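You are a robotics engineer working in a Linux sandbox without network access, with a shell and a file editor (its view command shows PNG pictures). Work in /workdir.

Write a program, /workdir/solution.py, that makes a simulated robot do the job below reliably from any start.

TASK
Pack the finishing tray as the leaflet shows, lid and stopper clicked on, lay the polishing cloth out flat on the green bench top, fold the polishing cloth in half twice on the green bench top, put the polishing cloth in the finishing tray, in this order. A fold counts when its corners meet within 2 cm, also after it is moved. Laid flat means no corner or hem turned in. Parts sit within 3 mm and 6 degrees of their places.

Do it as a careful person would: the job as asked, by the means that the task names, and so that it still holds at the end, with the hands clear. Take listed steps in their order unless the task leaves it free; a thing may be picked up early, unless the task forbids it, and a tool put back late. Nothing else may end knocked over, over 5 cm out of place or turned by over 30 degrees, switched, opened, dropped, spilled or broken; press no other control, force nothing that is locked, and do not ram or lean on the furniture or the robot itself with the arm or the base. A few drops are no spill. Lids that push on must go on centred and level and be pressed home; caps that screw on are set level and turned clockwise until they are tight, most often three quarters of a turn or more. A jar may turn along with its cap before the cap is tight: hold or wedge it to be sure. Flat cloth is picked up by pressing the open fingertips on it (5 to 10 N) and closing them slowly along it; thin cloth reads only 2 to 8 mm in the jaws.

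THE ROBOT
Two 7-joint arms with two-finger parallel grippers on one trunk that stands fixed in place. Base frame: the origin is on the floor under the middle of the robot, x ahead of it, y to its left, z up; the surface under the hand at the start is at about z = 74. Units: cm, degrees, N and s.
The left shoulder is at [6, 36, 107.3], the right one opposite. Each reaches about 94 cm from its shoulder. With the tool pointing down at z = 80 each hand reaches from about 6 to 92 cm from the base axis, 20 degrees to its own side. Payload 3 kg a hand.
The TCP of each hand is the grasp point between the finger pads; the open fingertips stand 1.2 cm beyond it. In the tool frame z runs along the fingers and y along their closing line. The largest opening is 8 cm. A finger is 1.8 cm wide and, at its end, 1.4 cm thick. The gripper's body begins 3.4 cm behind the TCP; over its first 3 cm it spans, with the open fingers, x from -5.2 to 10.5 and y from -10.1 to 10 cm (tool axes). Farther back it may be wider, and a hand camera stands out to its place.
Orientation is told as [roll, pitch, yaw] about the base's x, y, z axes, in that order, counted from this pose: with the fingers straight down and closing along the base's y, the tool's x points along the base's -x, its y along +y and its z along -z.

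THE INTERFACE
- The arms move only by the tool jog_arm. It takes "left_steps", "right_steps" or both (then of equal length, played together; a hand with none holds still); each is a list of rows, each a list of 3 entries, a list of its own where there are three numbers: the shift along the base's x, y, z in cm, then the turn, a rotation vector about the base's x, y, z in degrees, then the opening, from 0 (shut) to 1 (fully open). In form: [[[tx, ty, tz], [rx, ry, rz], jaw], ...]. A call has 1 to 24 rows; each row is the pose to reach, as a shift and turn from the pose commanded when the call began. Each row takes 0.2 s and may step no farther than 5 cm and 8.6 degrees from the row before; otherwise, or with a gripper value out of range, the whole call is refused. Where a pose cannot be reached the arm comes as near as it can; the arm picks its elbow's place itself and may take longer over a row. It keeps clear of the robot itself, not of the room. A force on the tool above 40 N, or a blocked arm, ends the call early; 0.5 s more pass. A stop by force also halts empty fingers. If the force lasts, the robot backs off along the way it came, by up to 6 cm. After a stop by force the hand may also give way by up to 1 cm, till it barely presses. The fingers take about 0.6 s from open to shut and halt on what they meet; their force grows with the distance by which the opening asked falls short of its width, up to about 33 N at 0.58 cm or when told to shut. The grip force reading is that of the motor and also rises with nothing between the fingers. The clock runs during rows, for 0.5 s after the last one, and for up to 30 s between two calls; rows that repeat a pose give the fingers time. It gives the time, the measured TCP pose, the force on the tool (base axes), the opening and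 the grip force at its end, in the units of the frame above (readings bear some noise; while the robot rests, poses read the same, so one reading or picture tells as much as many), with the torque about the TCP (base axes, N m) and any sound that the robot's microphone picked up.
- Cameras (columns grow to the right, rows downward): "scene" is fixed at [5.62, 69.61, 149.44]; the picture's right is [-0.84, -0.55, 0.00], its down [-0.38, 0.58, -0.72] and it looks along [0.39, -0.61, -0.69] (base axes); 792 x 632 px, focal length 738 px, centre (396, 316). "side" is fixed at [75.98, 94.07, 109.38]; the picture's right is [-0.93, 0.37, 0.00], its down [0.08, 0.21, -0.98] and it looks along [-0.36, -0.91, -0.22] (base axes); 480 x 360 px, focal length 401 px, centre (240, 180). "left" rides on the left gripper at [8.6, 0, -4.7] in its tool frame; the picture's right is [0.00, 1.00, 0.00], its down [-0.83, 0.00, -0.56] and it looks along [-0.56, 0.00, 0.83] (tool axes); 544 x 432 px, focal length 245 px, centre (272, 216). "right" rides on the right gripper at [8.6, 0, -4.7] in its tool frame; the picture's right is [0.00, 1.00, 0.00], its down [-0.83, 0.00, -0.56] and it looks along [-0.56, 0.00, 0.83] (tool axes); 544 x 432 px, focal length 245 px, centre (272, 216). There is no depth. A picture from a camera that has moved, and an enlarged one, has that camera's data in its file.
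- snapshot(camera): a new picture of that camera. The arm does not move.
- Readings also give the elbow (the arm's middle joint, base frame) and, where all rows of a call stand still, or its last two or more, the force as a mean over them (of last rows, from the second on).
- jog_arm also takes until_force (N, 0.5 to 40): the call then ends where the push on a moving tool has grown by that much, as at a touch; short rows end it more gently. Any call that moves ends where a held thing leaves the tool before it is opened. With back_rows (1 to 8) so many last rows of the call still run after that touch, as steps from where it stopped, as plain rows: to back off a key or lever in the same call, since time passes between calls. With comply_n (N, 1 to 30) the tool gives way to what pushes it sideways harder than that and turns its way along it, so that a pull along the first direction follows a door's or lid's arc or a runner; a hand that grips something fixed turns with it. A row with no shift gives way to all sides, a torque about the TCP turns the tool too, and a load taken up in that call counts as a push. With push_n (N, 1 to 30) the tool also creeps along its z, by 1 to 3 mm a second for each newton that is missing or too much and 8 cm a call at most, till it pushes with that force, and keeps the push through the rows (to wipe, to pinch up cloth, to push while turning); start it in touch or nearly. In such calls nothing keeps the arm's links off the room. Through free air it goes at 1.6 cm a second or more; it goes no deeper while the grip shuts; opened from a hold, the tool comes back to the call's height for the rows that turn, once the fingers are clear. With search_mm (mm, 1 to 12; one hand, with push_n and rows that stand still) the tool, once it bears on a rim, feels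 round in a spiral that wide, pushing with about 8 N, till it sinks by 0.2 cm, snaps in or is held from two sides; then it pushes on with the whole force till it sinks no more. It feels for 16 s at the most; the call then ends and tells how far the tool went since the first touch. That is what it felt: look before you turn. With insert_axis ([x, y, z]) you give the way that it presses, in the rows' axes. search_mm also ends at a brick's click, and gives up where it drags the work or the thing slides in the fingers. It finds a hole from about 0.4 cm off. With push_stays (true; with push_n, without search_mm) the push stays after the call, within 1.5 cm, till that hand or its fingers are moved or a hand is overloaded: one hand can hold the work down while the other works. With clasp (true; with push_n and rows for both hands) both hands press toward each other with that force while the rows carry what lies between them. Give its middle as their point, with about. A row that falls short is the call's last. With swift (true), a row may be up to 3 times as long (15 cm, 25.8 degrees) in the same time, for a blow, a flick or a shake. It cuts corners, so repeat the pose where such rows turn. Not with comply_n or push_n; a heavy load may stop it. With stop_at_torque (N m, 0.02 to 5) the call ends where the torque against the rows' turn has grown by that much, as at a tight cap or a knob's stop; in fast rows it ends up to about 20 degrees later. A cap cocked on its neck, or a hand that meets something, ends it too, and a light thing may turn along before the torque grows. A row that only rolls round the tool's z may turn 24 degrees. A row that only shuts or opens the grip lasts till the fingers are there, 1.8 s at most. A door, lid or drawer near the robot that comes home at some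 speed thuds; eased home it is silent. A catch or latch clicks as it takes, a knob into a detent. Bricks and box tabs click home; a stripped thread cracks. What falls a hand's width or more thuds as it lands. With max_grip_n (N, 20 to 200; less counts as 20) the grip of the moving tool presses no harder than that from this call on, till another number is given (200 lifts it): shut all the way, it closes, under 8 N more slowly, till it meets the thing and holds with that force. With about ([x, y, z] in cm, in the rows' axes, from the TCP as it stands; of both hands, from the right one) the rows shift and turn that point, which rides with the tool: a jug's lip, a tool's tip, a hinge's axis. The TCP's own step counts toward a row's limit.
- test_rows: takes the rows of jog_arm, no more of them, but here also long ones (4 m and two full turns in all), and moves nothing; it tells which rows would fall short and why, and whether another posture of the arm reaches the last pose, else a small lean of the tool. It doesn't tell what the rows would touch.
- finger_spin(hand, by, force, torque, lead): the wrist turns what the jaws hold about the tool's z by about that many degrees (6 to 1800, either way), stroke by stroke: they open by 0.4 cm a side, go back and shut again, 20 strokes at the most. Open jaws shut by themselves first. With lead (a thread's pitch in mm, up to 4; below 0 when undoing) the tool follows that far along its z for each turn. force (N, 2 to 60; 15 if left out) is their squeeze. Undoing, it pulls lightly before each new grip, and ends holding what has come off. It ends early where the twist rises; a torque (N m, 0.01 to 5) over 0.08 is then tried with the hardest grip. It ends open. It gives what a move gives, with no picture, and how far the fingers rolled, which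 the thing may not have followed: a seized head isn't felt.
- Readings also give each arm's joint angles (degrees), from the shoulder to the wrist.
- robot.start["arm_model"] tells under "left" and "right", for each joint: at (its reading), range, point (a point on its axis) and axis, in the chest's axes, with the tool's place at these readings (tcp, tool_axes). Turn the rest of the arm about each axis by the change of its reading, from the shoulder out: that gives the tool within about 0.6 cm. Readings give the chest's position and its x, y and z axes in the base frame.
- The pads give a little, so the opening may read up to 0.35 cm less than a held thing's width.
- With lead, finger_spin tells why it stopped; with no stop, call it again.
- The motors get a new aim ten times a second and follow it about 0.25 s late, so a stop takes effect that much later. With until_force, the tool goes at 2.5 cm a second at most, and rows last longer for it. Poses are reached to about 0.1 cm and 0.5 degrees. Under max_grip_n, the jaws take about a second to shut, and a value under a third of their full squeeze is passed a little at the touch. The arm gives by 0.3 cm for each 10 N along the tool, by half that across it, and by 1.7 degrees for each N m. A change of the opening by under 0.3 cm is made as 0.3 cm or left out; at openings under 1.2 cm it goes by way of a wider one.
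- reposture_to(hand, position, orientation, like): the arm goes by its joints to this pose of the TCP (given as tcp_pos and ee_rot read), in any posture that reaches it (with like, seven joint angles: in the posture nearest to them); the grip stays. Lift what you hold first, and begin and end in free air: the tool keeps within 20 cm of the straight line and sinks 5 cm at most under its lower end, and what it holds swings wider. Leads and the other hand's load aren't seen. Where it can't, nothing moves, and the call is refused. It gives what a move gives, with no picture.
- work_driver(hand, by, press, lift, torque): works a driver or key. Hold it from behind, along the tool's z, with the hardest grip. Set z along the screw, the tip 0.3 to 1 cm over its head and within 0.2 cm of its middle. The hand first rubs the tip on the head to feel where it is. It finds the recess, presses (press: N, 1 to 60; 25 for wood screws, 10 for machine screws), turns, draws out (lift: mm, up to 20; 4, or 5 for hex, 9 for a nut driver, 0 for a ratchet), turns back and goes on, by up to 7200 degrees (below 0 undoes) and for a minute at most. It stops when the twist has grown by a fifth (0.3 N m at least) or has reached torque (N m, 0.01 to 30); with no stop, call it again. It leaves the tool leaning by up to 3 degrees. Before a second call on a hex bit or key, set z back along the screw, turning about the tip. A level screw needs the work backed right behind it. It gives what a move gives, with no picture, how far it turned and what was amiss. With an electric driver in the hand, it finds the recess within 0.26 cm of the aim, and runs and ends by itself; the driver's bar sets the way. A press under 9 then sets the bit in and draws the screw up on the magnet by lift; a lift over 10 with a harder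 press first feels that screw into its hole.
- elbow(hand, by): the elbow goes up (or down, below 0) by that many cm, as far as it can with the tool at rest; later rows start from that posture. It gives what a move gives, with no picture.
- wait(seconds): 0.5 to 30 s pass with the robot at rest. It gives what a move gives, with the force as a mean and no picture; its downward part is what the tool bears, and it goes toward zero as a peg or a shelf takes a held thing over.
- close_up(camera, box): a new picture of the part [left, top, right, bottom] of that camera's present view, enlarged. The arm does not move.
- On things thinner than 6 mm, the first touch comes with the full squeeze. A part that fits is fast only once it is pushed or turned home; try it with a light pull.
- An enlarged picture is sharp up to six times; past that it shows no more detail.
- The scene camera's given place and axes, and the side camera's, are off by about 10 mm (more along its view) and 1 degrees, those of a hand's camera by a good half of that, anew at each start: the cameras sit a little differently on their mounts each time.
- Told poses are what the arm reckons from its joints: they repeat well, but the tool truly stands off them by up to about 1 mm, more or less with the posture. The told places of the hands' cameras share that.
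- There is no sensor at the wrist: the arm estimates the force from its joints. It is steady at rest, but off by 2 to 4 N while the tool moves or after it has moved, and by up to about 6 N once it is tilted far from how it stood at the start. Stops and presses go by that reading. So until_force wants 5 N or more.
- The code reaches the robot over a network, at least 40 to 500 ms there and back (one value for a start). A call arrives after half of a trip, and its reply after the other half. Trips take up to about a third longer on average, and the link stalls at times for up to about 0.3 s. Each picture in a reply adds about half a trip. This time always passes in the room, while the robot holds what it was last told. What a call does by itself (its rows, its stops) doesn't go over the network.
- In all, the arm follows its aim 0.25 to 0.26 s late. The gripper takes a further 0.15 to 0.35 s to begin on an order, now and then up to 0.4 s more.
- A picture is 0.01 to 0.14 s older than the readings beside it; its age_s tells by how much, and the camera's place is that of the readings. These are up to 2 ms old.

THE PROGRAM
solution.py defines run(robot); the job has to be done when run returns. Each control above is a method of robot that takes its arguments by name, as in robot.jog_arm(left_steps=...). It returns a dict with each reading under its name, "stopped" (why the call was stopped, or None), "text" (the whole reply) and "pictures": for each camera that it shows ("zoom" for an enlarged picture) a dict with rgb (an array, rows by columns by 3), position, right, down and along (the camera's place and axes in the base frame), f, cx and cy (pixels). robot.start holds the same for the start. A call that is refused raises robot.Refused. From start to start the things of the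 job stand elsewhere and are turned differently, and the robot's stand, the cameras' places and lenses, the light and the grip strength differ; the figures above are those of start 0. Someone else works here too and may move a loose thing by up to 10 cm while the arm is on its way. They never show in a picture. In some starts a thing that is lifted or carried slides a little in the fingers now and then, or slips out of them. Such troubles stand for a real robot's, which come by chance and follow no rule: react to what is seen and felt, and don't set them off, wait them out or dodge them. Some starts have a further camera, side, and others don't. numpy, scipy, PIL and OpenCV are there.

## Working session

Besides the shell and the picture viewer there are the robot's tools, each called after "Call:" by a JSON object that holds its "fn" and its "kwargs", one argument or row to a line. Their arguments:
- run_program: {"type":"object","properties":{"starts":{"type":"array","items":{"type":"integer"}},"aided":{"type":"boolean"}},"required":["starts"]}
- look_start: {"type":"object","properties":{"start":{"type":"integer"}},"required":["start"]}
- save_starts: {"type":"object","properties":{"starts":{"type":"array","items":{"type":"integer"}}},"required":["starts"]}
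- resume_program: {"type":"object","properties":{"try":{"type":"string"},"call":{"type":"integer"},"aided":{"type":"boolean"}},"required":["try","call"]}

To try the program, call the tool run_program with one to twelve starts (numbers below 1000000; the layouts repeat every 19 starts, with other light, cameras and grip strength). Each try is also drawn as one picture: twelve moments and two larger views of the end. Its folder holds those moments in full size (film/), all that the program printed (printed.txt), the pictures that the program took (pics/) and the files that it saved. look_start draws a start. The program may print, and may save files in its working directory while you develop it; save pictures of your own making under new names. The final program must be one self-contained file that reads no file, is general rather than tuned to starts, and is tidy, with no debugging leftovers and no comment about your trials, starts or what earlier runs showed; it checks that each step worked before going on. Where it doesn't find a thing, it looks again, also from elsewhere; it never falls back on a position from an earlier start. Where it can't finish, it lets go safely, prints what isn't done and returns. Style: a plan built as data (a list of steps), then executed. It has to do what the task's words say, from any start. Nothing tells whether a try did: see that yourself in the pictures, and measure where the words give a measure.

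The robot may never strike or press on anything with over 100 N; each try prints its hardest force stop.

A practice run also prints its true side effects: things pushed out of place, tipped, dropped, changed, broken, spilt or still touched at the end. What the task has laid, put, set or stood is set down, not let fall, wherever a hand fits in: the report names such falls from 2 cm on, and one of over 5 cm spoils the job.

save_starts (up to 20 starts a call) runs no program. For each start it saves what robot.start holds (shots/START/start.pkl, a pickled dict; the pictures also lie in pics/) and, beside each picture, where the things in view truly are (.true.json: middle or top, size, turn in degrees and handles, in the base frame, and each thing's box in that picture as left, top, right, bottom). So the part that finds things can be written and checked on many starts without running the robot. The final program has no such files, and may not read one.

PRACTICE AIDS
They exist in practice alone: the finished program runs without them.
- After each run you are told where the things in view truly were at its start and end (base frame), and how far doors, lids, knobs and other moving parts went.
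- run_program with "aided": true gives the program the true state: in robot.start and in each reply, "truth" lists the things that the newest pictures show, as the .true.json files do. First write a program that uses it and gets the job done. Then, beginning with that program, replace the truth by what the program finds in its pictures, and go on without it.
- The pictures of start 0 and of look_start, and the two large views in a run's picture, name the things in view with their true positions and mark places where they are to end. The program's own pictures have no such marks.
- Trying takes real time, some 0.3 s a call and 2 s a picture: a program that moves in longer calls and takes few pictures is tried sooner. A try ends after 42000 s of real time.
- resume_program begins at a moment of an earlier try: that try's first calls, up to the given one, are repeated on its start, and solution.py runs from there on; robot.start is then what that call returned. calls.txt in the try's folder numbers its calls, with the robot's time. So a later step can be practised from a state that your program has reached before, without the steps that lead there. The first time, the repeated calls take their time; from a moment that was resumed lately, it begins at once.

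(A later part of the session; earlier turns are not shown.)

```bash
cd /workdir && cat src/e_bench.py
```

```text
# ---------------------------------------------------------------- the workplace

SIDE = {"left": 1.0, "right": -1.0}
OTHER = {"left": "right", "right": "left"}
SHOULDER = {"left": np.array([6.0, 36.0, 107.3]), "right": np.array([6.0, -36.0, 107.3])}
LEAFLET_RISE = np.array([13.4, 0.0, 26.5])
HEAP_HEIGHT = 7.5


def stretch(hand, position, axes):
    """How far the wrist would stand from the shoulder."""
    arm = position - 20.7 * axes[:, 2] - SHOULDER[hand]
    along = arm @ axes[:, 2]
    return np.hypot(np.linalg.norm(arm - along * axes[:, 2]) - 8.8, along)


def yaw_of(hand, axes):
    """The tool's yaw, counted the way round that this hand's last joint can take."""
    return wrap(bearing(axes[:, 1]) - 90 + 50 * SIDE[hand]) - 50 * SIDE[hand]


def twist(hand, position, axes):
    """The last joint's turn from the arm's plane; positive toward its nearer stop."""
    return SIDE[hand] * (yaw_of(hand, axes) - bearing(position - SHOULDER[hand]))


def reachable(hand, position, axes):
    return 25.0 < stretch(hand, position, axes) < 69.0 and -185 < twist(hand, position, axes) < 108


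def clearance(points, position, axes, opening):
    """The gap between the hand, with its fingers this far apart, and the points."""
    local = (points - position) @ axes
    local[:, 1] = np.abs(local[:, 1])
    half = opening / 2
    boxes = (((-1.0, half, -1.0), (1.0, half + 1.5, TIP)), ((-1.1, half, -3.4), (1.1, half + 2.7, -1.0)),
             ((-3.6, 0, -11.0), (3.6, 10.3, -3.4)), ((-5.4, 0, -10.0), (10.8, 3.0, -3.4)),
             ((-6.5, 0, -28.0), (6.5, 6.5, -9.0)))
    return min(np.linalg.norm(np.maximum(0, np.maximum(low - local, local - high)), axis=1).min()
               for low, high in map(np.array, boxes))


def body_points(part, place):
    """Points on the part's surface, to keep clear of."""
    if part.round:
        layers = [ring(1.2 if part is BOTTLE and z > 6.5 else part.radius, z)[::2]
                  for z in np.arange(part.height, 0, -0.7)]
    else:
        layers = [[[x, y, z] for x in np.linspace(-2, 2, 5) for y in np.linspace(-2.8, 2.8, 7)]
                  for z in np.arange(part.height, 0, -0.9)]
    return place.foot + np.concatenate(layers) @ turn(UP, place.yaw).T


def eye_pose(point, yaw, pitch):
    """The tool pose that puts the hand's camera at this point."""
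    axes = tool(yaw, pitch)
    return np.asarray(point, float) - axes @ CAMERA_IN_TOOL, axes


class Workplace:
    """What is known of the bench and the things on it, and moves that keep clear of them."""

    def __init__(self, rig):
        self.rig = rig
        self.grid = Grid((10, -80), (105, 68), 0.25)
        self.bench = self.leaflet = self.tray = None
        self.places = {}
        self.heap = np.zeros((0, 3))

    def fixtures(self):
        """Points on the leaflet, the wall behind the bench and the tray's rim."""
        across = np.linspace(at(self.leaflet[0], BENCH_Z), at(self.leaflet[1], BENCH_Z), 30)
        leaflet = across + np.linspace(0, 1, 22)[:, None, None] * LEAFLET_RISE
        wall = [[self.bench[1][0], y, z] for y in np.arange(-60, 70, 3.0) for z in np.arange(75, 135, 3.0)]
        rim = [self.tray.point((x, y), TRAY_HEIGHT) for x in np.linspace(-15, 15, 31)
               for y in np.linspace(-11.5, 11.5, 24) if x > 6.9 or x < -14 or abs(y) > 10.6]
        return np.vstack([leaflet.reshape(-1, 3), wall, rim])

    def obstacles(self, but=()):
        parts = [body_points(p, self.places[p.name]) for p in PARTS if p.name in self.places and p not in but]
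        return np.vstack([self.fixtures(), self.heap, *parts])

    def open_bench(self, xy, margin=0.0):
        """Whether these points are on the green top, off the tray and not under the leaflet."""
        xy = np.asarray(xy, float)[..., :2]
        inside = np.all((xy > self.bench[0] + margin) & (xy < self.bench[1] - margin), -1)
        local = (xy - self.tray.foot[:2]) @ turn(UP, self.tray.yaw)[:2, :2]
        on_tray = np.all(np.abs(local) < np.array(TRAY_SIZE) / 2 + margin, -1)
        face = np.interp(xy[..., 1], self.leaflet[:, 1], self.leaflet[:, 0])
        behind = ((xy[..., 0] > face - margin) & (xy[..., 1] > self.leaflet[0, 1] - margin)
                  & (xy[..., 1] < self.leaflet[1, 1] + margin))
        return inside & ~on_tray & ~behind

    def travel(self, hand, position, axes, jaw=None, height=None, **options):
        """Go up, across and down, at a height that clears the leaflet."""
        rig = self.rig
        start, first = rig.pos(hand), rig.axes(hand)
        ends = yaw_of(hand, first), yaw_of(hand, axes)
        midway = turn(UP, (ends[1] - ends[0]) / 2) @ first
        height = max(start[2], position[2]) if height is None else height
        fixtures = self.fixtures()
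        poses = [(start + share * (position - start), turn(UP, share * (ends[1] - ends[0])) @ first)
                 for share in np.linspace(0.1, 0.9, 9)]
        while height < 112 and min(clearance(fixtures, at(p, height), a, FULL_OPEN) for p, a in poses) < 1.0:
            height += 2.0
        path = [(at(start, height), None, None)] if abs(height - start[2]) > 0.3 else []
        if abs(ends[1] - ends[0]) > 120:
            path.append((at((start + position) / 2, height), midway, jaw))
        path.append((at(position, height), axes, jaw))
        if abs(height - position[2]) > 0.01:
            path.append((position, axes, jaw))
        if "left the tool" in (rig.follow({hand: path}, **options)["stopped"] or ""):
            raise Slipped(f"the {hand} hand lost its load")
        if np.linalg.norm(rig.pos(hand) - position) > 1.5:
            self.recover(hand, position, axes)

    def recover(self, hand, position, axes):
        """Reach a pose in free air by way of the joints after the straight way fell short."""
        rig = self.rig
        rig.move(hand, at(rig.pos(hand), max(rig.pos(hand)[2], 100.0)))
        above = at(position, max(position[2], 100.0))
        orientation = Rotation.from_matrix(axes @ TOOL_DOWN).as_euler("xyz", degrees=True)
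        try:
            rig.call("reposture_to", hand=hand, position=above.tolist(), orientation=orientation.tolist())
        except rig.robot.Refused as refusal:
            raise Trouble(f"the {hand} hand cannot reach {np.round(position)}") from refusal
        rig.move(hand, position, axes)
        if np.linalg.norm(rig.pos(hand) - position) > 1.5:
            raise Trouble(f"the {hand} hand cannot reach {np.round(position)}")

    def park(self, hand):
        """Put the hand up and out of the other one's way."""
        rest = np.array([44.0, 48.0 * SIDE[hand], 116.0])
        if np.linalg.norm(self.rig.pos(hand) - rest) > 2:
            self.travel(hand, rest, tool(), height=max(self.rig.pos(hand)[2], 102.0))

    def overview(self):
        """Pictures of the whole bench from both hands."""
        rig, views = self.rig, []
        rig.follow({h: [(at(rig.pos(h), max(rig.pos(h)[2], 104.0)), None, None)] for h in HANDS})
        for x, pitch in ((52.0, -5.0), (46.0, 28.0)):
            rig.follow({h: [(np.array([x, 27.0 * SIDE[h], 112.0]), tool(0, pitch), 1.0)] for h in HANDS})
            views += [rig.look(h) for h in HANDS]
        return views

    def map_fixtures(self, views):
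        self.bench = find_bench(views, self.grid)
        self.leaflet = find_leaflet(views, self.grid, self.bench)
        self.tray = find_tray(views, self.grid)
        if self.leaflet is None or self.tray is None:
            raise Trouble("the tray or the leaflet is not in sight")

    def map_things(self, views, parts):
        """Note where these parts and the cloth lie on the open bench."""
        allowed = self.open_bench(self.grid.points(BENCH_Z), 0.5)
        yellow = (vote(views, self.grid, "yellow", BENCH_Z + 2) > 0.4) & allowed
        cloth = largest(ndimage.binary_opening(yellow, np.ones((5, 5))))
        cells = self.grid.world(np.argwhere(cloth[::4, ::4]) * 4, BENCH_Z)
        depth = ndimage.distance_transform_edt(cloth)[::4, ::4][cloth[::4, ::4]] * self.grid.cell
        tops = np.minimum(3.5 + 1.5 * depth, HEAP_HEIGHT)
        self.heap = np.vstack([cells + np.outer(tops * share, UP) for share in (0.3, 0.65, 1.0)])
        allowed &= ~ndimage.binary_erosion(cloth, iterations=8)
        for part in parts:
            place = spot(part, views, self.grid, allowed)
            if place is None:
                self.places.pop(part.name, None)
            else:
                self.places[part.name] = place

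    def calibrate(self):
        """Find each hand camera's true seat from views of the bench's speckle."""
        rig = self.rig
        x = float(np.clip(self.leaflet[:, 0].min() - 20, 40, 50))
        low = self.tray.foot[1] + 16
        centres = {"left": np.array([x, low + 44]), "right": np.array([x, low])}
        views = {h: [] for h in HANDS}
        for shift, z, yaw, pitch in (((2, 0), 104, 0, 25), ((2, -8), 87, 0, 0), ((2, 8), 87, 0, 0),
                                     ((0, 6), 89, -75, 10), ((2, 0), 88, 0, 30), ((0, -6), 89, 75, 10)):
            rig.follow({h: [(at(centres[h] + shift, z), tool(yaw, pitch), 1.0)] for h in HANDS})
            for h in HANDS:
                views[h].append(rig.look(h))
        rig.follow({h: [(at(centres[h], 100), tool(), 1.0)] for h in HANDS})
        for h in HANDS:
            correction, misfit, _ = fit_mount(views[h], centres[h])
            if misfit > 0.1 or np.abs(correction).max() > 3.0:
                raise Trouble(f"the {h} camera's views of the bench do not agree")
            rig.correction[h] = correction

    def survey(self):
        rig = self.rig
        rig.gain = {}
        views = self.overview()
        rig.gain = {h: white_balance(views[k::2]) for k, h in enumerate(HANDS)}
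        for view, hand in zip(views, HANDS * 2):
            view.rgb = np.clip(view.rgb * rig.gain[hand], 0, 255).astype(np.uint8)
        self.map_fixtures(views)
        self.calibrate()
        views = self.overview()
        self.map_fixtures(views)
        self.map_things(views, PARTS)
```

```bash
cd /workdir && cat src/f_pack.py; cat exp/common.py exp/e2.py
```

```text
# ---------------------------------------------------------------- packing the tray

HOVER = 9.0
STAND_OFF = 4.0


class Packer:
    """Moves the kit's parts from the bench into the tray."""

    def __init__(self, site):
        self.site, self.rig = site, site.rig
        self.packed = []
        self.held = None

    def loose(self):
        return [part for part in PARTS if part not in self.packed]

    def close_look(self, hand, point, radius):
        """An enlarged picture of what lies round this point."""
        axes = self.rig.axes(hand)
        local = (point - self.rig.pos(hand)) @ axes - CAMERA_IN_TOOL
        lens = self.rig.robot_lens[hand]
        depth = local @ CAMERA_AXES[:, 2]
        middle = lens["centre"] + lens["f"] * (local @ CAMERA_AXES[:, :2]) / depth
        half = np.minimum(lens["f"] * radius / depth * np.array([1.26, 1.0]), lens["centre"])
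        middle = np.clip(middle, half, 2 * lens["centre"] - half)
        return self.rig.zoom(hand, [*(middle - half), *(middle + half)])

    def hover_pose(self, top, axes):
        """A pose from which the camera sees this point well, clear of the fingers and what they hold."""
        return at(top[:2] - STAND_OFF * unit(axes[:2, 0]), max(top[2] + HOVER, 85.5)), axes

    def grasps(self, hand, part, place, obstacles):
        """Possible grasps as (cost, position, axes), best first."""
        ahead = bearing(place.foot - SHOULDER[hand])
        yaws = ahead + np.arange(-170, 171, 10) if part.round else place.yaw + np.array([0, 180])
        found = []
        for pitch in (0, 15, -15, 30, -30) if hand == "left" else (0,):
            for yaw in yaws:
                axes = tool(yaw, pitch)
                position = place.foot + UP * (part.grip_height + np.sin(np.radians(abs(pitch))))
                hover = self.hover_pose(place.foot + UP * part.height, axes)
                if not (reachable(hand, position, axes) and reachable(hand, *hover)):
                    continue
                gap = min(clearance(obstacles, position, axes, part.grip_width + 2.0),
                          clearance(obstacles, *hover, FULL_OPEN))
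                if gap > 0.2:
                    cost = abs(wrap(yaw - 0.7 * ahead)) / 60 + abs(pitch) / 10 + 3 * max(0, 2.0 - gap)
                    found.append((cost, position, axes))
        return sorted(found, key=lambda grasp: grasp[0])

    def measure(self, hand, part, guess):
        """The part's exact place from the hand's present pose, or None if it is not near the guess."""
        view = self.close_look(hand, guess.foot + UP * part.height / 2, part.radius + 4.5)
        grid = Grid(guess.foot[:2] - 8, guess.foot[:2] + 8, 0.15)
        near = np.linalg.norm(grid.points(0)[..., :2] - guess.foot[:2], axis=-1) < 2.5
        rough = spot(part, [view], grid, near, guess.foot[2])
        if rough is None:
            return None
        place = refine(view, part.outlines, rough, 0.9, 0.0 if part.round else 90.0)
        return place if place.score > 0.16 else None

    def find(self, part):
        """Look over the whole bench again."""
        self.site.map_things(self.site.overview(), self.loose())
        if part.name not in self.site.places:
            raise Trouble(f"the {part.name} is not in sight")

    def choose_hand(self, part):
        place, obstacles = self.site.places[part.name], self.site.obstacles([part])
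        right, left = (self.grasps(h, part, place, obstacles) for h in ("right", "left"))
        if right and (not left or right[0][0] < left[0][0] + 3):
            return "right"
        if left:
            return "left"
        raise Trouble(f"no hand fits round the {part.name}")

    def pick(self, hand, part):
        """Take the part from where it was last seen; False if it was not there or was missed."""
        rig, site = self.rig, self.site
        site.park(OTHER[hand])
        opening = min(1.0, (part.grip_width + 2.0) / FULL_OPEN)
        for _ in range(3):
            guess = site.places[part.name]
            options = self.grasps(hand, part, guess, site.obstacles([part]))
            if not options:
                return False
            axes = options[0][2]
            site.travel(hand, *self.hover_pose(guess.foot + UP * part.height, axes), jaw=opening)
            place = self.measure(hand, part, guess)
            if place is None:
                return False
            site.places[part.name] = place
            if part.round or abs(wrap(place.yaw - guess.yaw, 180)) < 10:
                break
        if not part.round:
            axes = turn(UP, wrap(place.yaw - yaw_of(hand, axes), 180)) @ axes
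        position = place.foot + UP * (part.grip_height + np.linalg.norm(axes[:2, 2]))
        above = place.foot + UP * (part.height + TIP + 1.5)
        rig.follow({hand: [(at(position, rig.pos(hand)[2]), axes, None), (above, None, None)]}, step=3.0)
        if self.measure_drift(hand, part, place):
            rig.move(hand, above + UP * HOVER)
            return False
        if rig.move(hand, position, axes, step=0.5, until_force=9.0)["stopped"]:
            rig.move(hand, above + UP * HOVER)
            return False
        rig.follow({hand: [(None, None, (part.grip_width + 0.3) / FULL_OPEN), (None, None, 0.0)]})
        if abs(rig.width(hand) - part.grip_width + 0.1) > 0.45:
            rig.move(hand, jaw=opening)
            rig.move(hand, above + UP * HOVER)
            return False
        axes = rig.axes(hand)
        offset = (place.foot - rig.pos(hand)) @ axes
        offset[1] = 0.0
        self.held = (offset, axes.T @ turn(UP, yaw_of(hand, axes)))
        del site.places[part.name]
        self.close_look(hand, rig.pos(hand), 5.0)
        return True

    def measure_drift(self, hand, part, place):
        """Whether the part has left its place since it was measured."""
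        view = self.close_look(hand, place.foot + UP * part.height / 2, part.radius + 3.0)
        again = refine(view, part.outlines, place, 0.7)
        return again.score < 0.13 or np.linalg.norm(again.foot - place.foot) > 0.45

    def tool_pose(self, foot, yaw):
        """The tool pose that stands the held part here."""
        axes = turn(UP, yaw) @ self.held[1].T
        return foot - axes @ self.held[0], axes

    def carry(self, hand, part, position, axes):
        """Carry the held part there, no higher than the things on the way need."""
        rig, site = self.rig, self.site
        start, points = rig.pos(hand), site.obstacles()
        way = position[:2] - start[:2]
        share = np.clip((points[:, :2] - start[:2]) @ way / max(way @ way, 1e-6), 0, 1)
        aside = np.linalg.norm(points[:, :2] - start[:2] - share[:, None] * way, axis=1)
        low = points[:, 2] < BENCH_Z + 11
        hang = -(rig.axes(hand) @ self.held[0])[2]
        height = max(points[low & (aside < part.radius + 4.0), 2].max(initial=BENCH_Z + 1) + 1.5 + hang,
                     points[low & (aside < 12.5), 2].max(initial=BENCH_Z) - 1.5)
        site.travel(hand, position, axes, height=height, step=3.0)
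        if abs(rig.width(hand) - part.grip_width + 0.1) > 0.6:
            raise Slipped(f"the {part.name} left the fingers")

    def touch_down(self, hand, position, axes, force=6.0):
        """Lower the hand gently to this pose or to the first touch; how far above the pose it ended."""
        self.rig.move(hand, position - UP * 0.3, axes, step=0.3, until_force=force)
        return self.rig.pos(hand)[2] - position[2]

    def let_go(self, hand, part, rise=HOVER):
        rig = self.rig
        rig.move(hand, jaw=(part.grip_width + 1.4) / FULL_OPEN)
        rig.move(hand, rig.pos(hand) + UP * rise, step=2.0)
        self.held = None

    def relay(self, part):
        """With the left hand, set the held part down on a free spot within the right hand's reach."""
        site = self.site
        points = site.obstacles()
        wish = np.array([min(site.leaflet[:, 0].min() - 17, 48.0), max(site.tray.foot[1] + 30, -4.0)])
        spots = [wish + (dx, dy) for dx in np.arange(-10, 11, 2.0) for dy in np.arange(-10, 21, 2.0)]
        spots = [xy for xy in spots if site.open_bench(xy, 6.0)]
        room = np.array([np.linalg.norm(points[:, :2] - xy, axis=1).min() for xy in spots])
        xy = spots[np.argmin(np.linalg.norm(spots - wish, axis=1) + 6 * np.maximum(0, 12.5 - room))]
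        yaw = -20.0 if part.round or twist("left", self.rig.pos("left"), self.rig.axes("left")) > -110 else -160.0
        position, axes = self.tool_pose(at(xy, BENCH_Z), yaw)
        self.carry("left", part, position + UP * 1.5, axes)
        self.touch_down("left", position, axes)
        self.let_go("left", part)
        site.places[part.name] = Place(at(xy, BENCH_Z), yaw)

    def fetch(self, part):
        """Get the part into the right hand."""
        for _ in range(7):
            if part.name not in self.site.places:
                self.find(part)
            hand = self.choose_hand(part)
            if not self.pick(hand, part):
                self.find(part)
            elif hand == "left":
                self.relay(part)
            else:
                return
        raise Trouble(f"the {part.name} could not be picked up")

    def measure_tray(self):
        tray = refine(self.rig.look("right"), TRAY_OUTLINES[1:], self.site.tray, 0.8, 1.0)
        if tray.score < 0.12:
            raise Trouble("the tray is not where it was")
        self.site.tray = tray

    def seat(self, part):
        """Stand the part in its pocket."""
        rig, site = self.rig, self.site
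        self.fetch(part)
        yaw = site.tray.yaw + (0.0 if part.round else 90.0)
        rim = site.tray.point(POCKETS[part.name], TRAY_HEIGHT)
        self.carry("right", part, *self.hover_pose(rim, self.tool_pose(rim, yaw)[1]))
        self.measure_tray()
        self.close_look("right", rig.pos("right"), 5.0)
        yaw = site.tray.yaw + (0.0 if part.round else 90.0)
        foot = site.tray.point(POCKETS[part.name], POCKET_FLOOR)
        position, axes = self.tool_pose(foot, yaw)
        self.line_up(position + UP * (TRAY_HEIGHT - POCKET_FLOOR + 0.6), axes)
        if self.touch_down("right", position, axes) > 0.6:
            self.feel_in(12.0)
        short = rig.pos("right")[2] - position[2]
        self.let_go("right", part)
        site.places[part.name] = Place(foot, yaw)
        self.packed.append(part)
        log(part.name, "short", round(short, 2))

    def line_up(self, position, axes):
        rig = self.rig
        rig.follow({"right": [(at(position, rig.pos("right")[2]), axes, None), (position, None, None)]}, step=2.0)
        for _ in range(2):
            if np.linalg.norm((rig.pos("right") - position)[:2]) > 0.04:
                rig.move("right", position, axes)

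    def feel_in(self, force):
        still = [[[0, 0, 0], [0, 0, 0], self.rig.jaw["right"]]] * 4
        return self.rig.call("jog_arm", right_steps=still, push_n=force, search_mm=5, insert_axis=[0, 0, -1])

    def cap(self, part, base, rise):
        """Click the part on to the base that stands in the tray; its foot ends this far up the base."""
        rig, site = self.rig, self.site
        self.fetch(part)
        guess = site.places[base.name]
        top = guess.foot + UP * base.height
        self.carry("right", part, *self.hover_pose(top, self.tool_pose(top, site.tray.yaw)[1]))
        place = refine(self.close_look("right", top, base.radius + 2.5), base.outlines, guess, 0.5)
        self.close_look("right", rig.pos("right"), 5.0)
        log(base.name, place, guess)
        foot = place.foot + UP * rise
        position, axes = self.tool_pose(foot, site.tray.yaw)
        self.line_up(position + UP * (base.height - rise + 0.6), axes)
        self.touch_down("right", position, axes)
        self.feel_in(28.0)
        log(part.name, "short", round(rig.pos("right")[2] - position[2], 2))
        self.let_go("right", part, 4.0)
        site.places[part.name] = Place(foot)
        self.packed.append(part)


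import pickle, time, os
def truth(rig, name, key="centre"):
    for t in rig.last_truth[::-1]:
        if t["name"] == name and key in t: return t
_call = Rig.call
def _logged(self, name, **a):
    t0 = time.time()
    r = _call(self, name, **a)
    self.n = getattr(self, "n", 0) + 1
    if "truth" in r:
        self.last_truth = getattr(self, "last_truth", list(self.robot.start.get("truth", []))) 
        keep = {(t["name"], "top" in t): t for t in self.last_truth + r["truth"]}
        self.last_truth = list(keep.values())
    if name not in ("snapshot", "close_up", "test_rows"):
        hs = [h for h in HANDS if h + "_steps" in a or a.get("hand") == h] or HANDS
        extra = {k: v for k, v in r.items() if not k.startswith(("left_", "right_", "chest", "left joints", "right joints")) and k not in ("text", "truth", "pictures", "time_s", "stopped")}
        log("#%d %s t=%.0f (%.0fs)" % (self.n, name.replace("jog_arm", ""), r.get("time_s", 0), time.time() - t0),
              *["%s %s %s w%.2f F%s" % (h[0], r[h + "_tcp_pos"], r[h + "_ee_rot"], r[h + "_grip_width"], r[h + "_wrist_force"]) for h in hs],
              (r["stopped"] or "")[:75], {k[:25]: v for k, v in extra.items() if not k.startswith("stopped")} or "")
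    return r
Rig.call = _logged
def dump(name, obj):
    pickle.dump(obj, open(name + ".pkl", "wb"))
def raw(view):
    return dict(rgb=view.rgb, f=view.f, cx=view.centre[0] + .5, cy=view.centre[1] + .5, position=view.told_pos,
                right=view.told_axes[:, 0], down=view.told_axes[:, 1], along=view.told_axes[:, 2])
_logf = open("log.txt", "a")
def log(*a):
    print(*a, file=_logf, flush=True)
def resume(robot, folder):
    S = pickle.load(open("/workdir/runs/%s/site.pkl" % folder, "rb"))
    r = robot.wait(seconds=0.5)
    r["pictures"] = {h: dict(f=S["lens"][h]["f"], cx=S["lens"][h]["centre"][0], cy=S["lens"][h]["centre"][1]) for h in HANDS}
    robot.start = r
    rig = Rig(robot); rig.last_truth = r.get("truth", []); rig.n = 1
    for h in HANDS:
        if rig.width(h) < 1.5: rig.jaw[h] = 0.0
    rig.correction, rig.gain = S["corr"], S["gain"]
    site = Workplace(rig); site.bench, site.leaflet, site.tray = S["bench"], S["leaflet"], Place(*S["tray"])
    for p in (TIN, BOTTLE, BLOCK): site.places[p.name] = Place(site.tray.point(POCKETS[p.name], POCKET_FLOOR), 90)
    dump("site", S)
    return rig, site
def corners(rig, tag="", cam="scene"):
    if cam: rig.look(cam)
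    t = truth(rig, "polishing cloth")
    if t is None: return None
    log("CLOTH", tag, t["own_corners"], "open", t["lies_open"], "top", t["top_z"])
    return np.array(t["own_corners"])
def shot(rig, view, tag, low=(20, -35), high=(85, 45)):
    g = Grid(low, high, 0.125); im = view.sample(view.rgb, g.points(74.2)).copy()
    t = truth(rig, "polishing cloth")
    if t:
        for k, p in enumerate(t["own_corners"]):
            q = g.cells(view.on_plane(view.project(p), 74.2)).astype(int)
            cv2.circle(im, (int(q[1]), int(q[0])), 4, (255, 0, 0), 1); cv2.putText(im, str(k), (int(q[1]) + 5, int(q[0])), 0, 0.5, (255, 0, 0), 1)
        tag += " %.2f" % t["lies_open"]
    cv2.putText(im, tag, (5, 18), 0, 0.6, (255, 255, 255), 2)
    rig.shots = getattr(rig, "shots", 0) + 1
    cv2.imwrite("shot_%02d.png" % rig.shots, im[:, :, ::-1])
def run(robot):
    rig = Rig(robot); rig.last_truth = robot.start.get("truth", [])
    site = Workplace(rig); site.survey()
    pk = Packer(site)
    for f, a in [(pk.seat, (TIN,)), (pk.cap, (LID, TIN, 3.15)), (pk.seat, (BOTTLE,)), (pk.cap, (STOPPER, BOTTLE, 7.0)), (pk.seat, (BLOCK,))]:
        for _ in range(3):
            try:
                f(*a); break
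            except Slipped as e:
                print(e, a[0].name); site.places.pop(a[0].name, None)
            except Trouble as e:
                print(e); break
    views = site.overview()
    dump("site", dict(corr=rig.correction, gain=rig.gain, bench=site.bench, leaflet=site.leaflet, tray=(site.tray.foot, site.tray.yaw), n=rig.n, lens=rig.robot_lens))
    print("calls", rig.n)
```

```bash
cd /workdir && cat exp/c1.py exp/c2.py sheet.py dev.py; ls runs; nproc; free -g; python3 -c "
import json;d=json.load(open('shots/0/pics/000_scene.true.json')) if False else None
import glob;print(glob.glob('shots/0/**',recursive=True))"
```

```text
def run(robot):
    rig, site = resume(robot, "006_start0")
    C = corners(rig)
    p = C[1] + [1.5, -0.5, 0]
    site.travel("left", at(p, 84), tool(-10), 0.7)
    rig.move("left", at(p, 75.0), step=0.5, until_force=7)
    rig.follow({"left": [(None, None, j) for j in np.linspace(0.7, 0, 8)]})
    rig.look("left")
    rig.move("left", at(p, 100), step=2); corners(rig)
    rig.move("left", [48, 12, 125], tool(0), step=2)
    rig.call("wait", seconds=2)
    site.travel("right", np.array([42., -30, 102]), tool(90, -45))
    corners(rig); rig.look("right"); rig.look("side")
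    for yaw in (-45, -90, -135):
        rig.move("left", None, tool(yaw)); rig.call("wait", seconds=1)
        corners(rig, cam="right")
def run(robot):
    rig, site = resume(robot, "006_start0")
    site.park("right")
    for yaw in (-135, -90, -45, 0, 45):
        rig.follow({"left": [(np.array([45, -8, 118.]), tool(yaw), None)], "right": [(np.array([44, -40, 116.]), tool(0), None)]}, step=2.5)
        rig.follow({"left": [(np.array([45, -8, 113.]), None, None), (np.array([45, 28, 78.]), None, None), (np.array([45, 33, 78.]), None, None)]}, step=2.5)
        rig.move("right", *eye_pose([42, 2, 114], 30, 28))
        v = rig.look("right"); corners(rig, cam=None); shot(rig, v, "yaw %d" % yaw)
        rig.follow({"left": [(np.array([45, 20, 100.]), None, None)], "right": [(np.array([44, -40, 116.]), tool(0), None)]}, step=3.5)
from dev import *
n=int(sys.argv[1]); w=int(sys.argv[2])
fs=[f for a in sys.argv[3:] for f in sorted(glob.glob(a if '.png' in a else f'runs/{a}/shot_*.png'))]
ims=[cv2.imread(f)[:,:,::-1] for f in fs]
save('a',tile([cv2.resize(i,(w,int(w*i.shape[0]/i.shape[1])),interpolation=cv2.INTER_AREA) for i in ims],n))
import glob, pickle, json, sys, os
_src = "".join(open(f).read() for f in sorted(glob.glob('/workdir/src/[a-y]_*.py')))
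open('/tmp/lib.py','w').write(_src); sys.path.insert(0,'/tmp'); from lib import *
np.set_printoptions(precision=2, suppress=True, linewidth=160)
def save(name, im): cv2.imwrite('/workdir/v/%s.png' % name, im[:, :, ::-1] if im.ndim == 3 else im)
def tile(ims, n, size=None):
    ims = [np.dstack([i]*3) if i.ndim == 2 else i for i in ims]
    if size: ims = [cv2.resize(i, size, interpolation=cv2.INTER_AREA) for i in ims]
    H = max(i.shape[0] for i in ims); W = max(i.shape[1] for i in ims)
    ims = [np.pad(i, ((0, H - i.shape[0]), (0, W - i.shape[1]), (0, 0))) for i in ims]
    while len(ims) % n: ims.append(ims[0] * 0)
    return np.vstack([np.hstack(ims[k:k + n]) for k in range(0, len(ims), n)])
def loadpic(path):
    p = json.load(open(path.replace('.png', '.json'))); p['rgb'] = cv2.imread(path)[:, :, ::-1].copy(); return p
002_start2
003_start0
003_start10
003_start11
003_start2
004_start10
004_start12
004_start16
004_start2
005_start16
005_start2
006_start0
006_start10
006_start13
006_start14
006_start2
006_start7
007_start0
008_start0
2
               total        used        free      shared  buff/cache   available
Mem:               3           0           3           0           0           3
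Swap:              0           0           0
['shots/0/', 'shots/0/start.pkl', 'shots/0/pics', 'shots/0/pics/000_scene.png', 'shots/0/pics/000_left.json', 'shots/0/pics/000_left.png', 'shots/0/pics/000_side.true.json', 'shots/0/pics/000_scene.json', 'shots/0/pics/000_scene.true.json', 'shots/0/pics/000_right.true.json', 'shots/0/pics/000_right.png', 'shots/0/pics/000_left.true.json', 'shots/0/pics/000_side.json', 'shots/0/pics/000_right.json', 'shots/0/pics/000_side.png']
```

View /workdir/start0/pics/000_scene.png

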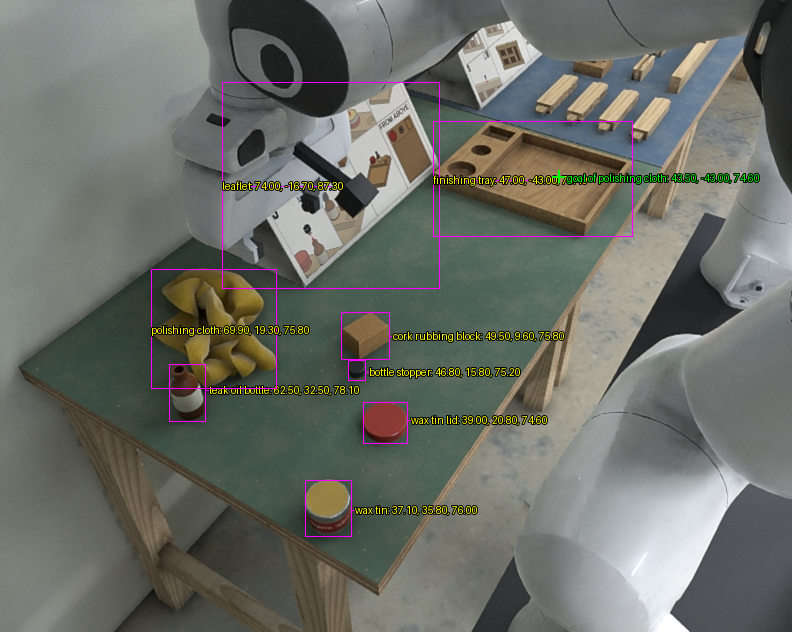

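```bash
cd /workdir && python3 - <<'E'
import json,glob,numpy as np
for s in range(19):
    T=json.load(open(f'shots/{s}/pics/000_scene.true.json'))
    T=T if isinstance(T,list) else T.get('things',T)
    for t in T:
        if t['name']=='polishing cloth':
            if s==0: print(t)
            print(s,t.get('size'),t['own_corners'],t['lies_open'])
E
ls runs/007_start0 runs/007_start0/pics runs/008_start0; grep CLOTH runs/007_start0/log.txt runs/008_start0/log.txt
```

```text
{'name': 'polishing cloth', 'centre': [69.9, 19.3, 75.8], 'corners': [[81.7, 17.9, 76.4], [63.4, 29.5, 77.0], [57.7, 20.6, 74.1], [81.2, 11.0, 74.1]], 'top_z': 80.2, 'own_corners': [[64.9, 27.5, 74.2], [57.7, 20.6, 74.1], [79.7, 15.6, 74.1], [72.0, 25.3, 74.1]], 'lies_open': 0.27, 'box': [151, 269, 276, 388]}
0 None [[64.9, 27.5, 74.2], [57.7, 20.6, 74.1], [79.7, 15.6, 74.1], [72.0, 25.3, 74.1]] 0.27
1 None [[58.6, 26.5, 74.1], [51.3, 20.2, 74.1], [69.9, 16.6, 74.1], [68.8, 29.0, 74.4]] 0.24
2 None [[63.7, 42.3, 74.1], [58.7, 35.1, 75.8], [78.6, 32.0, 74.0], [72.4, 45.9, 74.1]] 0.24
3 None [[70.1, 29.3, 74.1], [67.7, 19.9, 74.3], [84.4, 24.3, 74.2], [84.1, 32.9, 74.7]] 0.23
4 None [[68.7, 18.2, 74.1], [64.8, 8.3, 74.3], [86.6, 14.8, 74.3], [83.4, 20.5, 74.1]] 0.25
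5 None [[64.5, 33.4, 74.1], [60.4, 22.6, 74.3], [79.7, 29.7, 74.1], [71.3, 38.3, 74.1]] 0.23
6 None [[57.7, 31.0, 74.1], [51.3, 23.1, 76.1], [71.3, 23.6, 74.1], [70.9, 31.0, 74.1]] 0.27
7 None [[54.3, 25.5, 74.1], [48.6, 17.0, 74.4], [67.7, 13.7, 74.1], [64.4, 28.4, 74.1]] 0.25
8 None [[63.3, 26.2, 74.1], [57.4, 18.8, 75.1], [77.2, 16.1, 74.1], [75.6, 26.0, 74.1]] 0.25
9 None [[58.7, 34.5, 74.1], [53.0, 25.5, 74.3], [73.7, 25.6, 74.1], [68.7, 37.8, 74.1]] 0.3
10 None [[59.7, 30.5, 74.1], [53.0, 23.3, 74.5], [71.5, 25.0, 74.1], [72.9, 33.8, 74.1]] 0.25
11 None [[54.6, 33.9, 74.1], [47.8, 25.2, 75.2], [70.7, 24.0, 74.1], [64.3, 33.4, 74.1]] 0.25
12 None [[54.6, 22.0, 74.1], [48.0, 15.9, 74.6], [68.3, 9.9, 74.1], [66.8, 23.0, 74.1]] 0.24
13 None [[69.1, 24.8, 74.3], [64.1, 15.5, 74.1], [82.9, 13.3, 74.1], [81.3, 21.9, 74.1]] 0.25
14 None [[65.1, 31.7, 74.1], [60.6, 22.1, 74.1], [81.2, 25.7, 74.3], [74.6, 36.9, 74.1]] 0.23
15 None [[69.4, 34.1, 74.1], [64.6, 24.9, 74.9], [81.4, 27.8, 74.8], [79.1, 40.5, 74.1]] 0.2
16 None [[62.3, 25.0, 74.1], [61.0, 17.2, 76.3], [74.5, 25.9, 74.1], [72.0, 32.5, 74.1]] 0.24
17 None [[66.6, 28.8, 74.1], [64.4, 19.2, 75.0], [84.4, 27.8, 74.1], [78.8, 35.4, 74.1]] 0.25
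18 None [[66.5, 30.3, 74.1], [64.2, 19.9, 76.0], [82.4, 20.9, 74.1], [76.5, 29.2, 74.1]] 0.24
runs/007_start0:
calls.txt
film
film.png
log.txt
pics
printed.txt
site.pkl
solution.py

runs/007_start0/pics:
178_right.json
178_right.png
180_scene.json
180_scene.png
184_left.json
184_left.png
186_scene.json
186_scene.png
190_scene.json
190_scene.png
191_right.json
191_right.png
192_side.json
192_side.png
195_right.json
195_right.png
198_right.json
198_right.png
201_right.json
201_right.png

runs/008_start0:
calls.txt
film
film.png
log.txt
pics
printed.txt
shot_01.png
shot_02.png
shot_03.png
shot_04.png
shot_05.png
site.pkl
solution.py
runs/007_start0/log.txt:CLOTH  [[64.9, 27.5, 74.2], [57.7, 20.6, 74.1], [79.7, 15.6, 74.1], [72.0, 25.3, 74.1]] open 0.27 top 80.2
runs/007_start0/log.txt:CLOTH  [[58.4, 19.0, 74.3], [57.8, 20.4, 98.6], [59.6, 19.5, 74.1], [69.8, 25.8, 75.6]] open 0.19 top 101.3
runs/007_start0/log.txt:CLOTH  [[51.6, 9.3, 99.2], [46.6, 12.0, 123.6], [49.9, 10.4, 98.8], [53.8, 18.5, 86.7]] open 0.16 top 126.3
runs/007_start0/log.txt:CLOTH  [[50.0, 8.0, 99.9], [47.0, 13.1, 123.6], [48.5, 8.9, 98.6], [53.5, 17.0, 86.5]] open 0.16 top 126.3
runs/007_start0/log.txt:CLOTH  [[46.2, 7.9, 100.1], [48.0, 13.6, 123.6], [46.1, 9.7, 98.7], [55.8, 10.3, 86.5]] open 0.16 top 126.4
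runs/007_start0/log.txt:CLOTH  [[43.8, 10.2, 100.4], [49.2, 13.2, 123.7], [45.1, 11.8, 98.8], [52.5, 5.8, 86.6]] open 0.16 top 126.4
runs/008_start0/log.txt:CLOTH  [[42.2, 14.9, 76.1], [46.2, 34.2, 76.8], [43.5, 10.5, 74.1], [55.4, -1.5, 74.3]] open 0.36 top 80.0
runs/008_start0/log.txt:CLOTH  [[44.5, 6.8, 77.1], [45.0, 34.6, 76.7], [39.5, 7.5, 75.3], [47.5, 1.1, 74.1]] open 0.32 top 80.0
runs/008_start0/log.txt:CLOTH  [[48.4, 7.1, 75.8], [43.9, 34.0, 76.7], [43.6, 5.1, 74.7], [44.4, 3.3, 74.1]] open 0.31 top 79.4
runs/008_start0/log.txt:CLOTH  [[53.5, 9.5, 74.1], [43.6, 33.1, 76.7], [48.5, 8.7, 75.4], [38.8, 4.4, 74.1]] open 0.38 top 79.4
runs/008_start0/log.txt:CLOTH  [[50.3, 12.9, 74.2], [44.1, 32.1, 76.6], [49.7, 13.0, 76.2], [39.3, 3.9, 77.1]] open 0.33 top 79.3
```

```bash
cd /workdir && python3 sheet.py 3 500 '008_start0'
```

```text
(no output)
```

View /workdir/v/a.png

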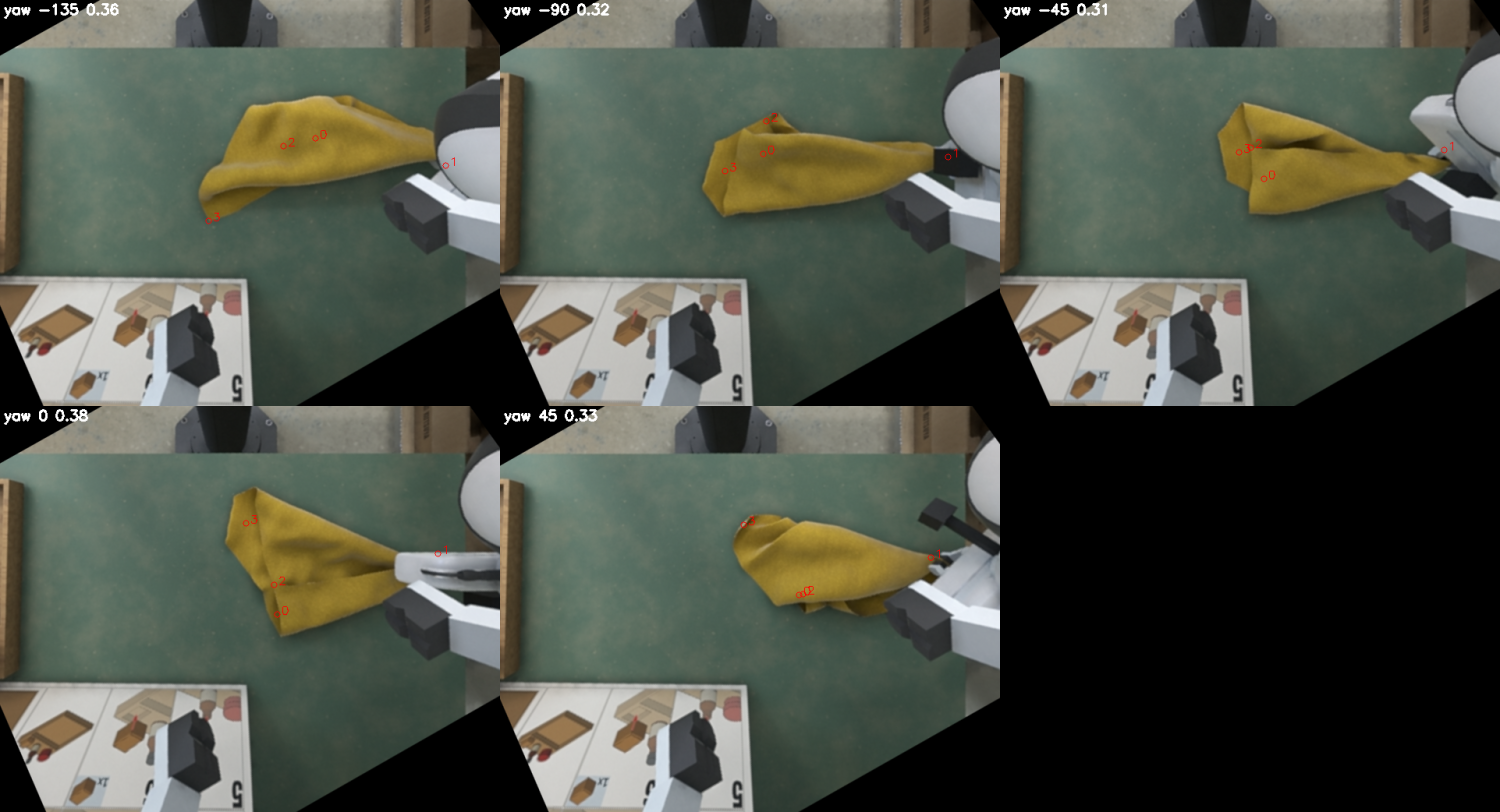

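```bash
cd /workdir && python3 sheet.py 3 544 runs/007_start0/pics/191_right.png runs/007_start0/pics/195_right.png runs/007_start0/pics/198_right.png runs/007_start0/pics/201_right.png runs/007_start0/pics/184_left.png runs/007_start0/pics/190_scene.png
```

```text
(no output)
```

View /workdir/v/a.png

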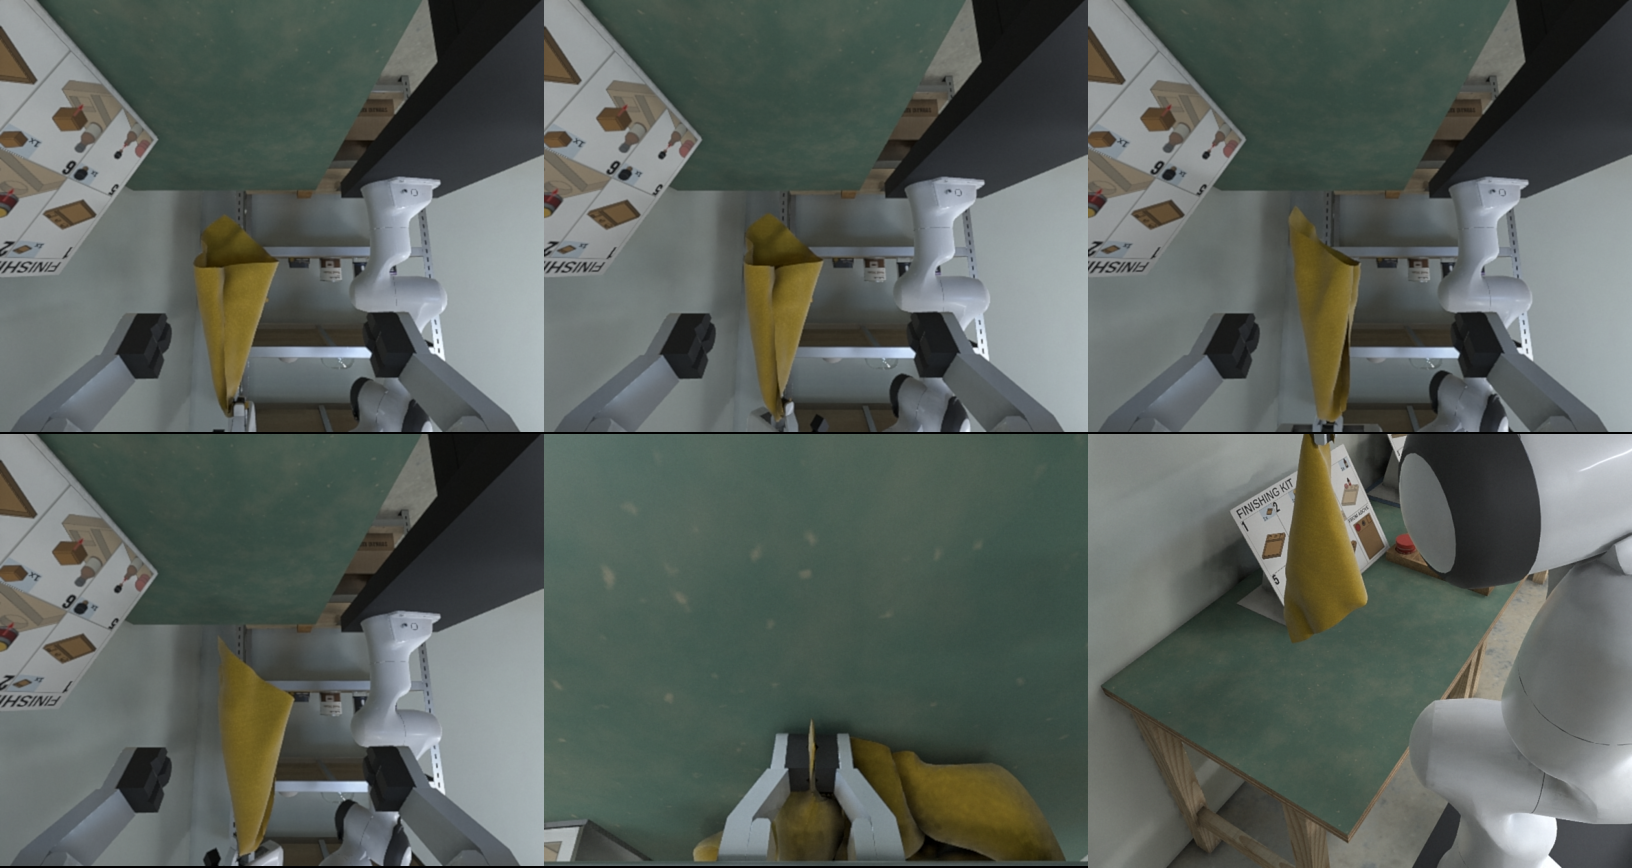

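```bash
cd /workdir && python3 - <<'E'
import json,glob,pickle,numpy as np
np.set_printoptions(precision=2,suppress=True,linewidth=150)
for s in range(19):
    D={}
    for f in glob.glob(f'shots/{s}/pics/*.true.json'):
        T=json.load(open(f)); T=T if isinstance(T,list) else T.get('things',T)
        for t in T: D.setdefault(t['name'],t)
    tr=D.get('finishing tray',{}); lf=D.get('leaflet',{})
    print(s,'tray',tr.get('centre') or tr.get('top'),tr.get('turn') ,'leaf',lf.get('centre'),lf.get('turn'))
st=pickle.load(open('shots/0/start.pkl','rb'))
m=st['arm_model']['left']
print(m if not isinstance(m,dict) else {k:v for k,v in m.items()})
E
sed -n 1,14p runs/007_start0/log.txt | cut -c1-200; python3 -c "import mujoco" 
```

```text
0 tray [43.5, -43.0, 74.6] None leaf [74.0, -16.7, 87.3] None
1 tray [38.5, -43.0, 74.6] None leaf [69.6, -12.4, 87.3] None
2 tray [48.5, -28.0, 74.6] None leaf [82.1, 0.1, 87.3] None
3 tray [48.5, -38.0, 74.6] None leaf [79.2, -12.7, 87.3] None
4 tray [48.5, -48.0, 74.6] None leaf [80.6, -20.0, 87.3] None
5 tray [48.5, -38.0, 74.6] None leaf [79.3, -15.7, 87.3] None
6 tray [38.5, -38.0, 74.6] None leaf [70.4, -11.2, 87.3] None
7 tray [33.5, -43.0, 74.6] None leaf [66.1, -18.1, 87.3] None
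8 tray [43.5, -48.0, 74.6] None leaf [74.7, -19.3, 87.3] None
9 tray [38.5, -38.0, 74.6] None leaf [70.1, -8.0, 87.3] None
10 tray [38.5, -38.0, 74.6] None leaf [72.4, -13.3, 87.3] None
11 tray [33.5, -38.0, 74.6] None leaf [64.7, -12.7, 87.3] None
12 tray [33.5, -48.0, 74.6] None leaf [67.1, -21.7, 87.3] None
13 tray [48.5, -48.0, 74.6] None leaf [81.3, -20.0, 87.3] None
14 tray [53.5, -43.0, 74.6] None leaf [87.3, -27.1, 87.3] None
15 tray [48.5, -38.0, 74.6] None leaf None None
16 tray [43.5, -43.0, 74.6] None leaf [75.5, -19.2, 87.3] None
17 tray [48.5, -38.0, 74.6] None leaf None None
18 tray [48.5, -43.0, 74.6] None leaf [80.8, -18.9, 87.3] None
{'at': [4.95, -24.94, 6.75, 142.18, 3.19, 62.67, 9.63], 'range': [[-164.0, 164.0], [-99.0, 99.0], [-164.0, 164.0], [6.0, 174.0], [-164.0, 164.0], [-33.0, 179.0], [-209.0, 119.0]], 'point': [[6.0, 36.0, 0.0], [6.0, 36.0, 0.0], [-7.28, 37.15, 28.65], [0.04, 35.54, 32.11], [37.32, 28.77, 21.78], [37.32, 28.77, 21.78], [46.0, 27.3, 11.08]], 'axis': [[0.0, 0.0, -1.0], [0.0864, 0.9963, 0.0], [0.4202, -0.0364, -0.9067], [0.1919, 0.9802, 0.0495], [-0.8757, 0.1482, 0.4595], [0.1669, 0.986, 0.0002], [0.0004, -0.0002, 1.0]], 'slides': [False, False, False, False, False, False, False], 'tcp': [45.99, 27.3, 1.08], 'tool_axes': [[-1.0, -0.0004, 0.0004], [-0.0004, 1.0, 0.0002], [-0.0004, 0.0002, -1.0]]}
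CLOTH  [[64.9, 27.5, 74.2], [57.7, 20.6, 74.1], [79.7, 15.6, 74.1], [72.0, 25.3, 74.1]] open 0.27 top 80.2
#3  t=278 (2s) l [59.15, 20.15, 83.97] [0.1, -0.1, -10.2] w5.60 F[-0.5, 0.6, 1.5]  
#4  t=282 (8s) l [59.34, 20.0, 75.34] [0.2, -0.1, -10.2] w5.60 F[-1.0, 0.1, 0.9] stopped in row 18 (left hand): the force on the tool changed by as much as  
#5  t=286 (13s) l [59.19, 20.03, 75.38] [0.2, -0.1, -10.1] w0.24 F[-0.4, -0.3, 0.5]  
#7  t=289 (13s) l [59.22, 20.09, 99.98] [0.2, -0.1, -10.2] w0.24 F[-0.9, 0.7, -1.2]  
CLOTH  [[58.4, 19.0, 74.3], [57.8, 20.4, 98.6], [59.6, 19.5, 74.1], [69.8, 25.8, 75.6]] open 0.19 top 101.3
#9  t=293 (13s) l [48.03, 12.02, 124.99] [-0.3, 0.2, 0.2] w0.24 F[0.1, -0.2, 0.4]  
#10 wait t=295 (8s) l [48.04, 12.02, 124.97] [-0.3, 0.2, 0.2] w0.24 F[0.0, -0.2, 0.4] r [46.04, -27.03, 112.05] [0.2, 27.9, 0.0] w8.00 F[0.4, 0.5, -0.3]  
#11  t=299 (13s) r [41.99, -30.01, 101.99] [-0.4, -45.0, 90.1] w8.00 F[2.2, -1.4, 1.8]  
CLOTH  [[51.6, 9.3, 99.2], [46.6, 12.0, 123.6], [49.9, 10.4, 98.8], [53.8, 18.5, 86.7]] open 0.16 top 126.3
#15  t=302 (7s) l [47.99, 12.02, 124.93] [0.4, -0.1, -44.7] w0.24 F[-0.5, -0.6, -0.1]  
#16 wait t=303 (5s) l [47.99, 12.02, 124.93] [0.4, -0.1, -45.1] w0.24 F[-0.2, -0.6, 0.0] r [41.97, -30.04, 101.97] [-0.3, -44.9, 90.0] w8.00 F[2.9, -0.4, 0.6]  
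CLOTH  [[50.0, 8.0, 99.9], [47.0, 13.1, 123.6], [48.5, 8.9, 98.6], [53.5, 17.0, 86.5]] open 0.16 top 126.3
#18  t=305 (7s) l [47.98, 12.04, 124.96] [0.0, 0.1, -89.8] w0.24 F[0.3, 1.4, 0.7]  
```

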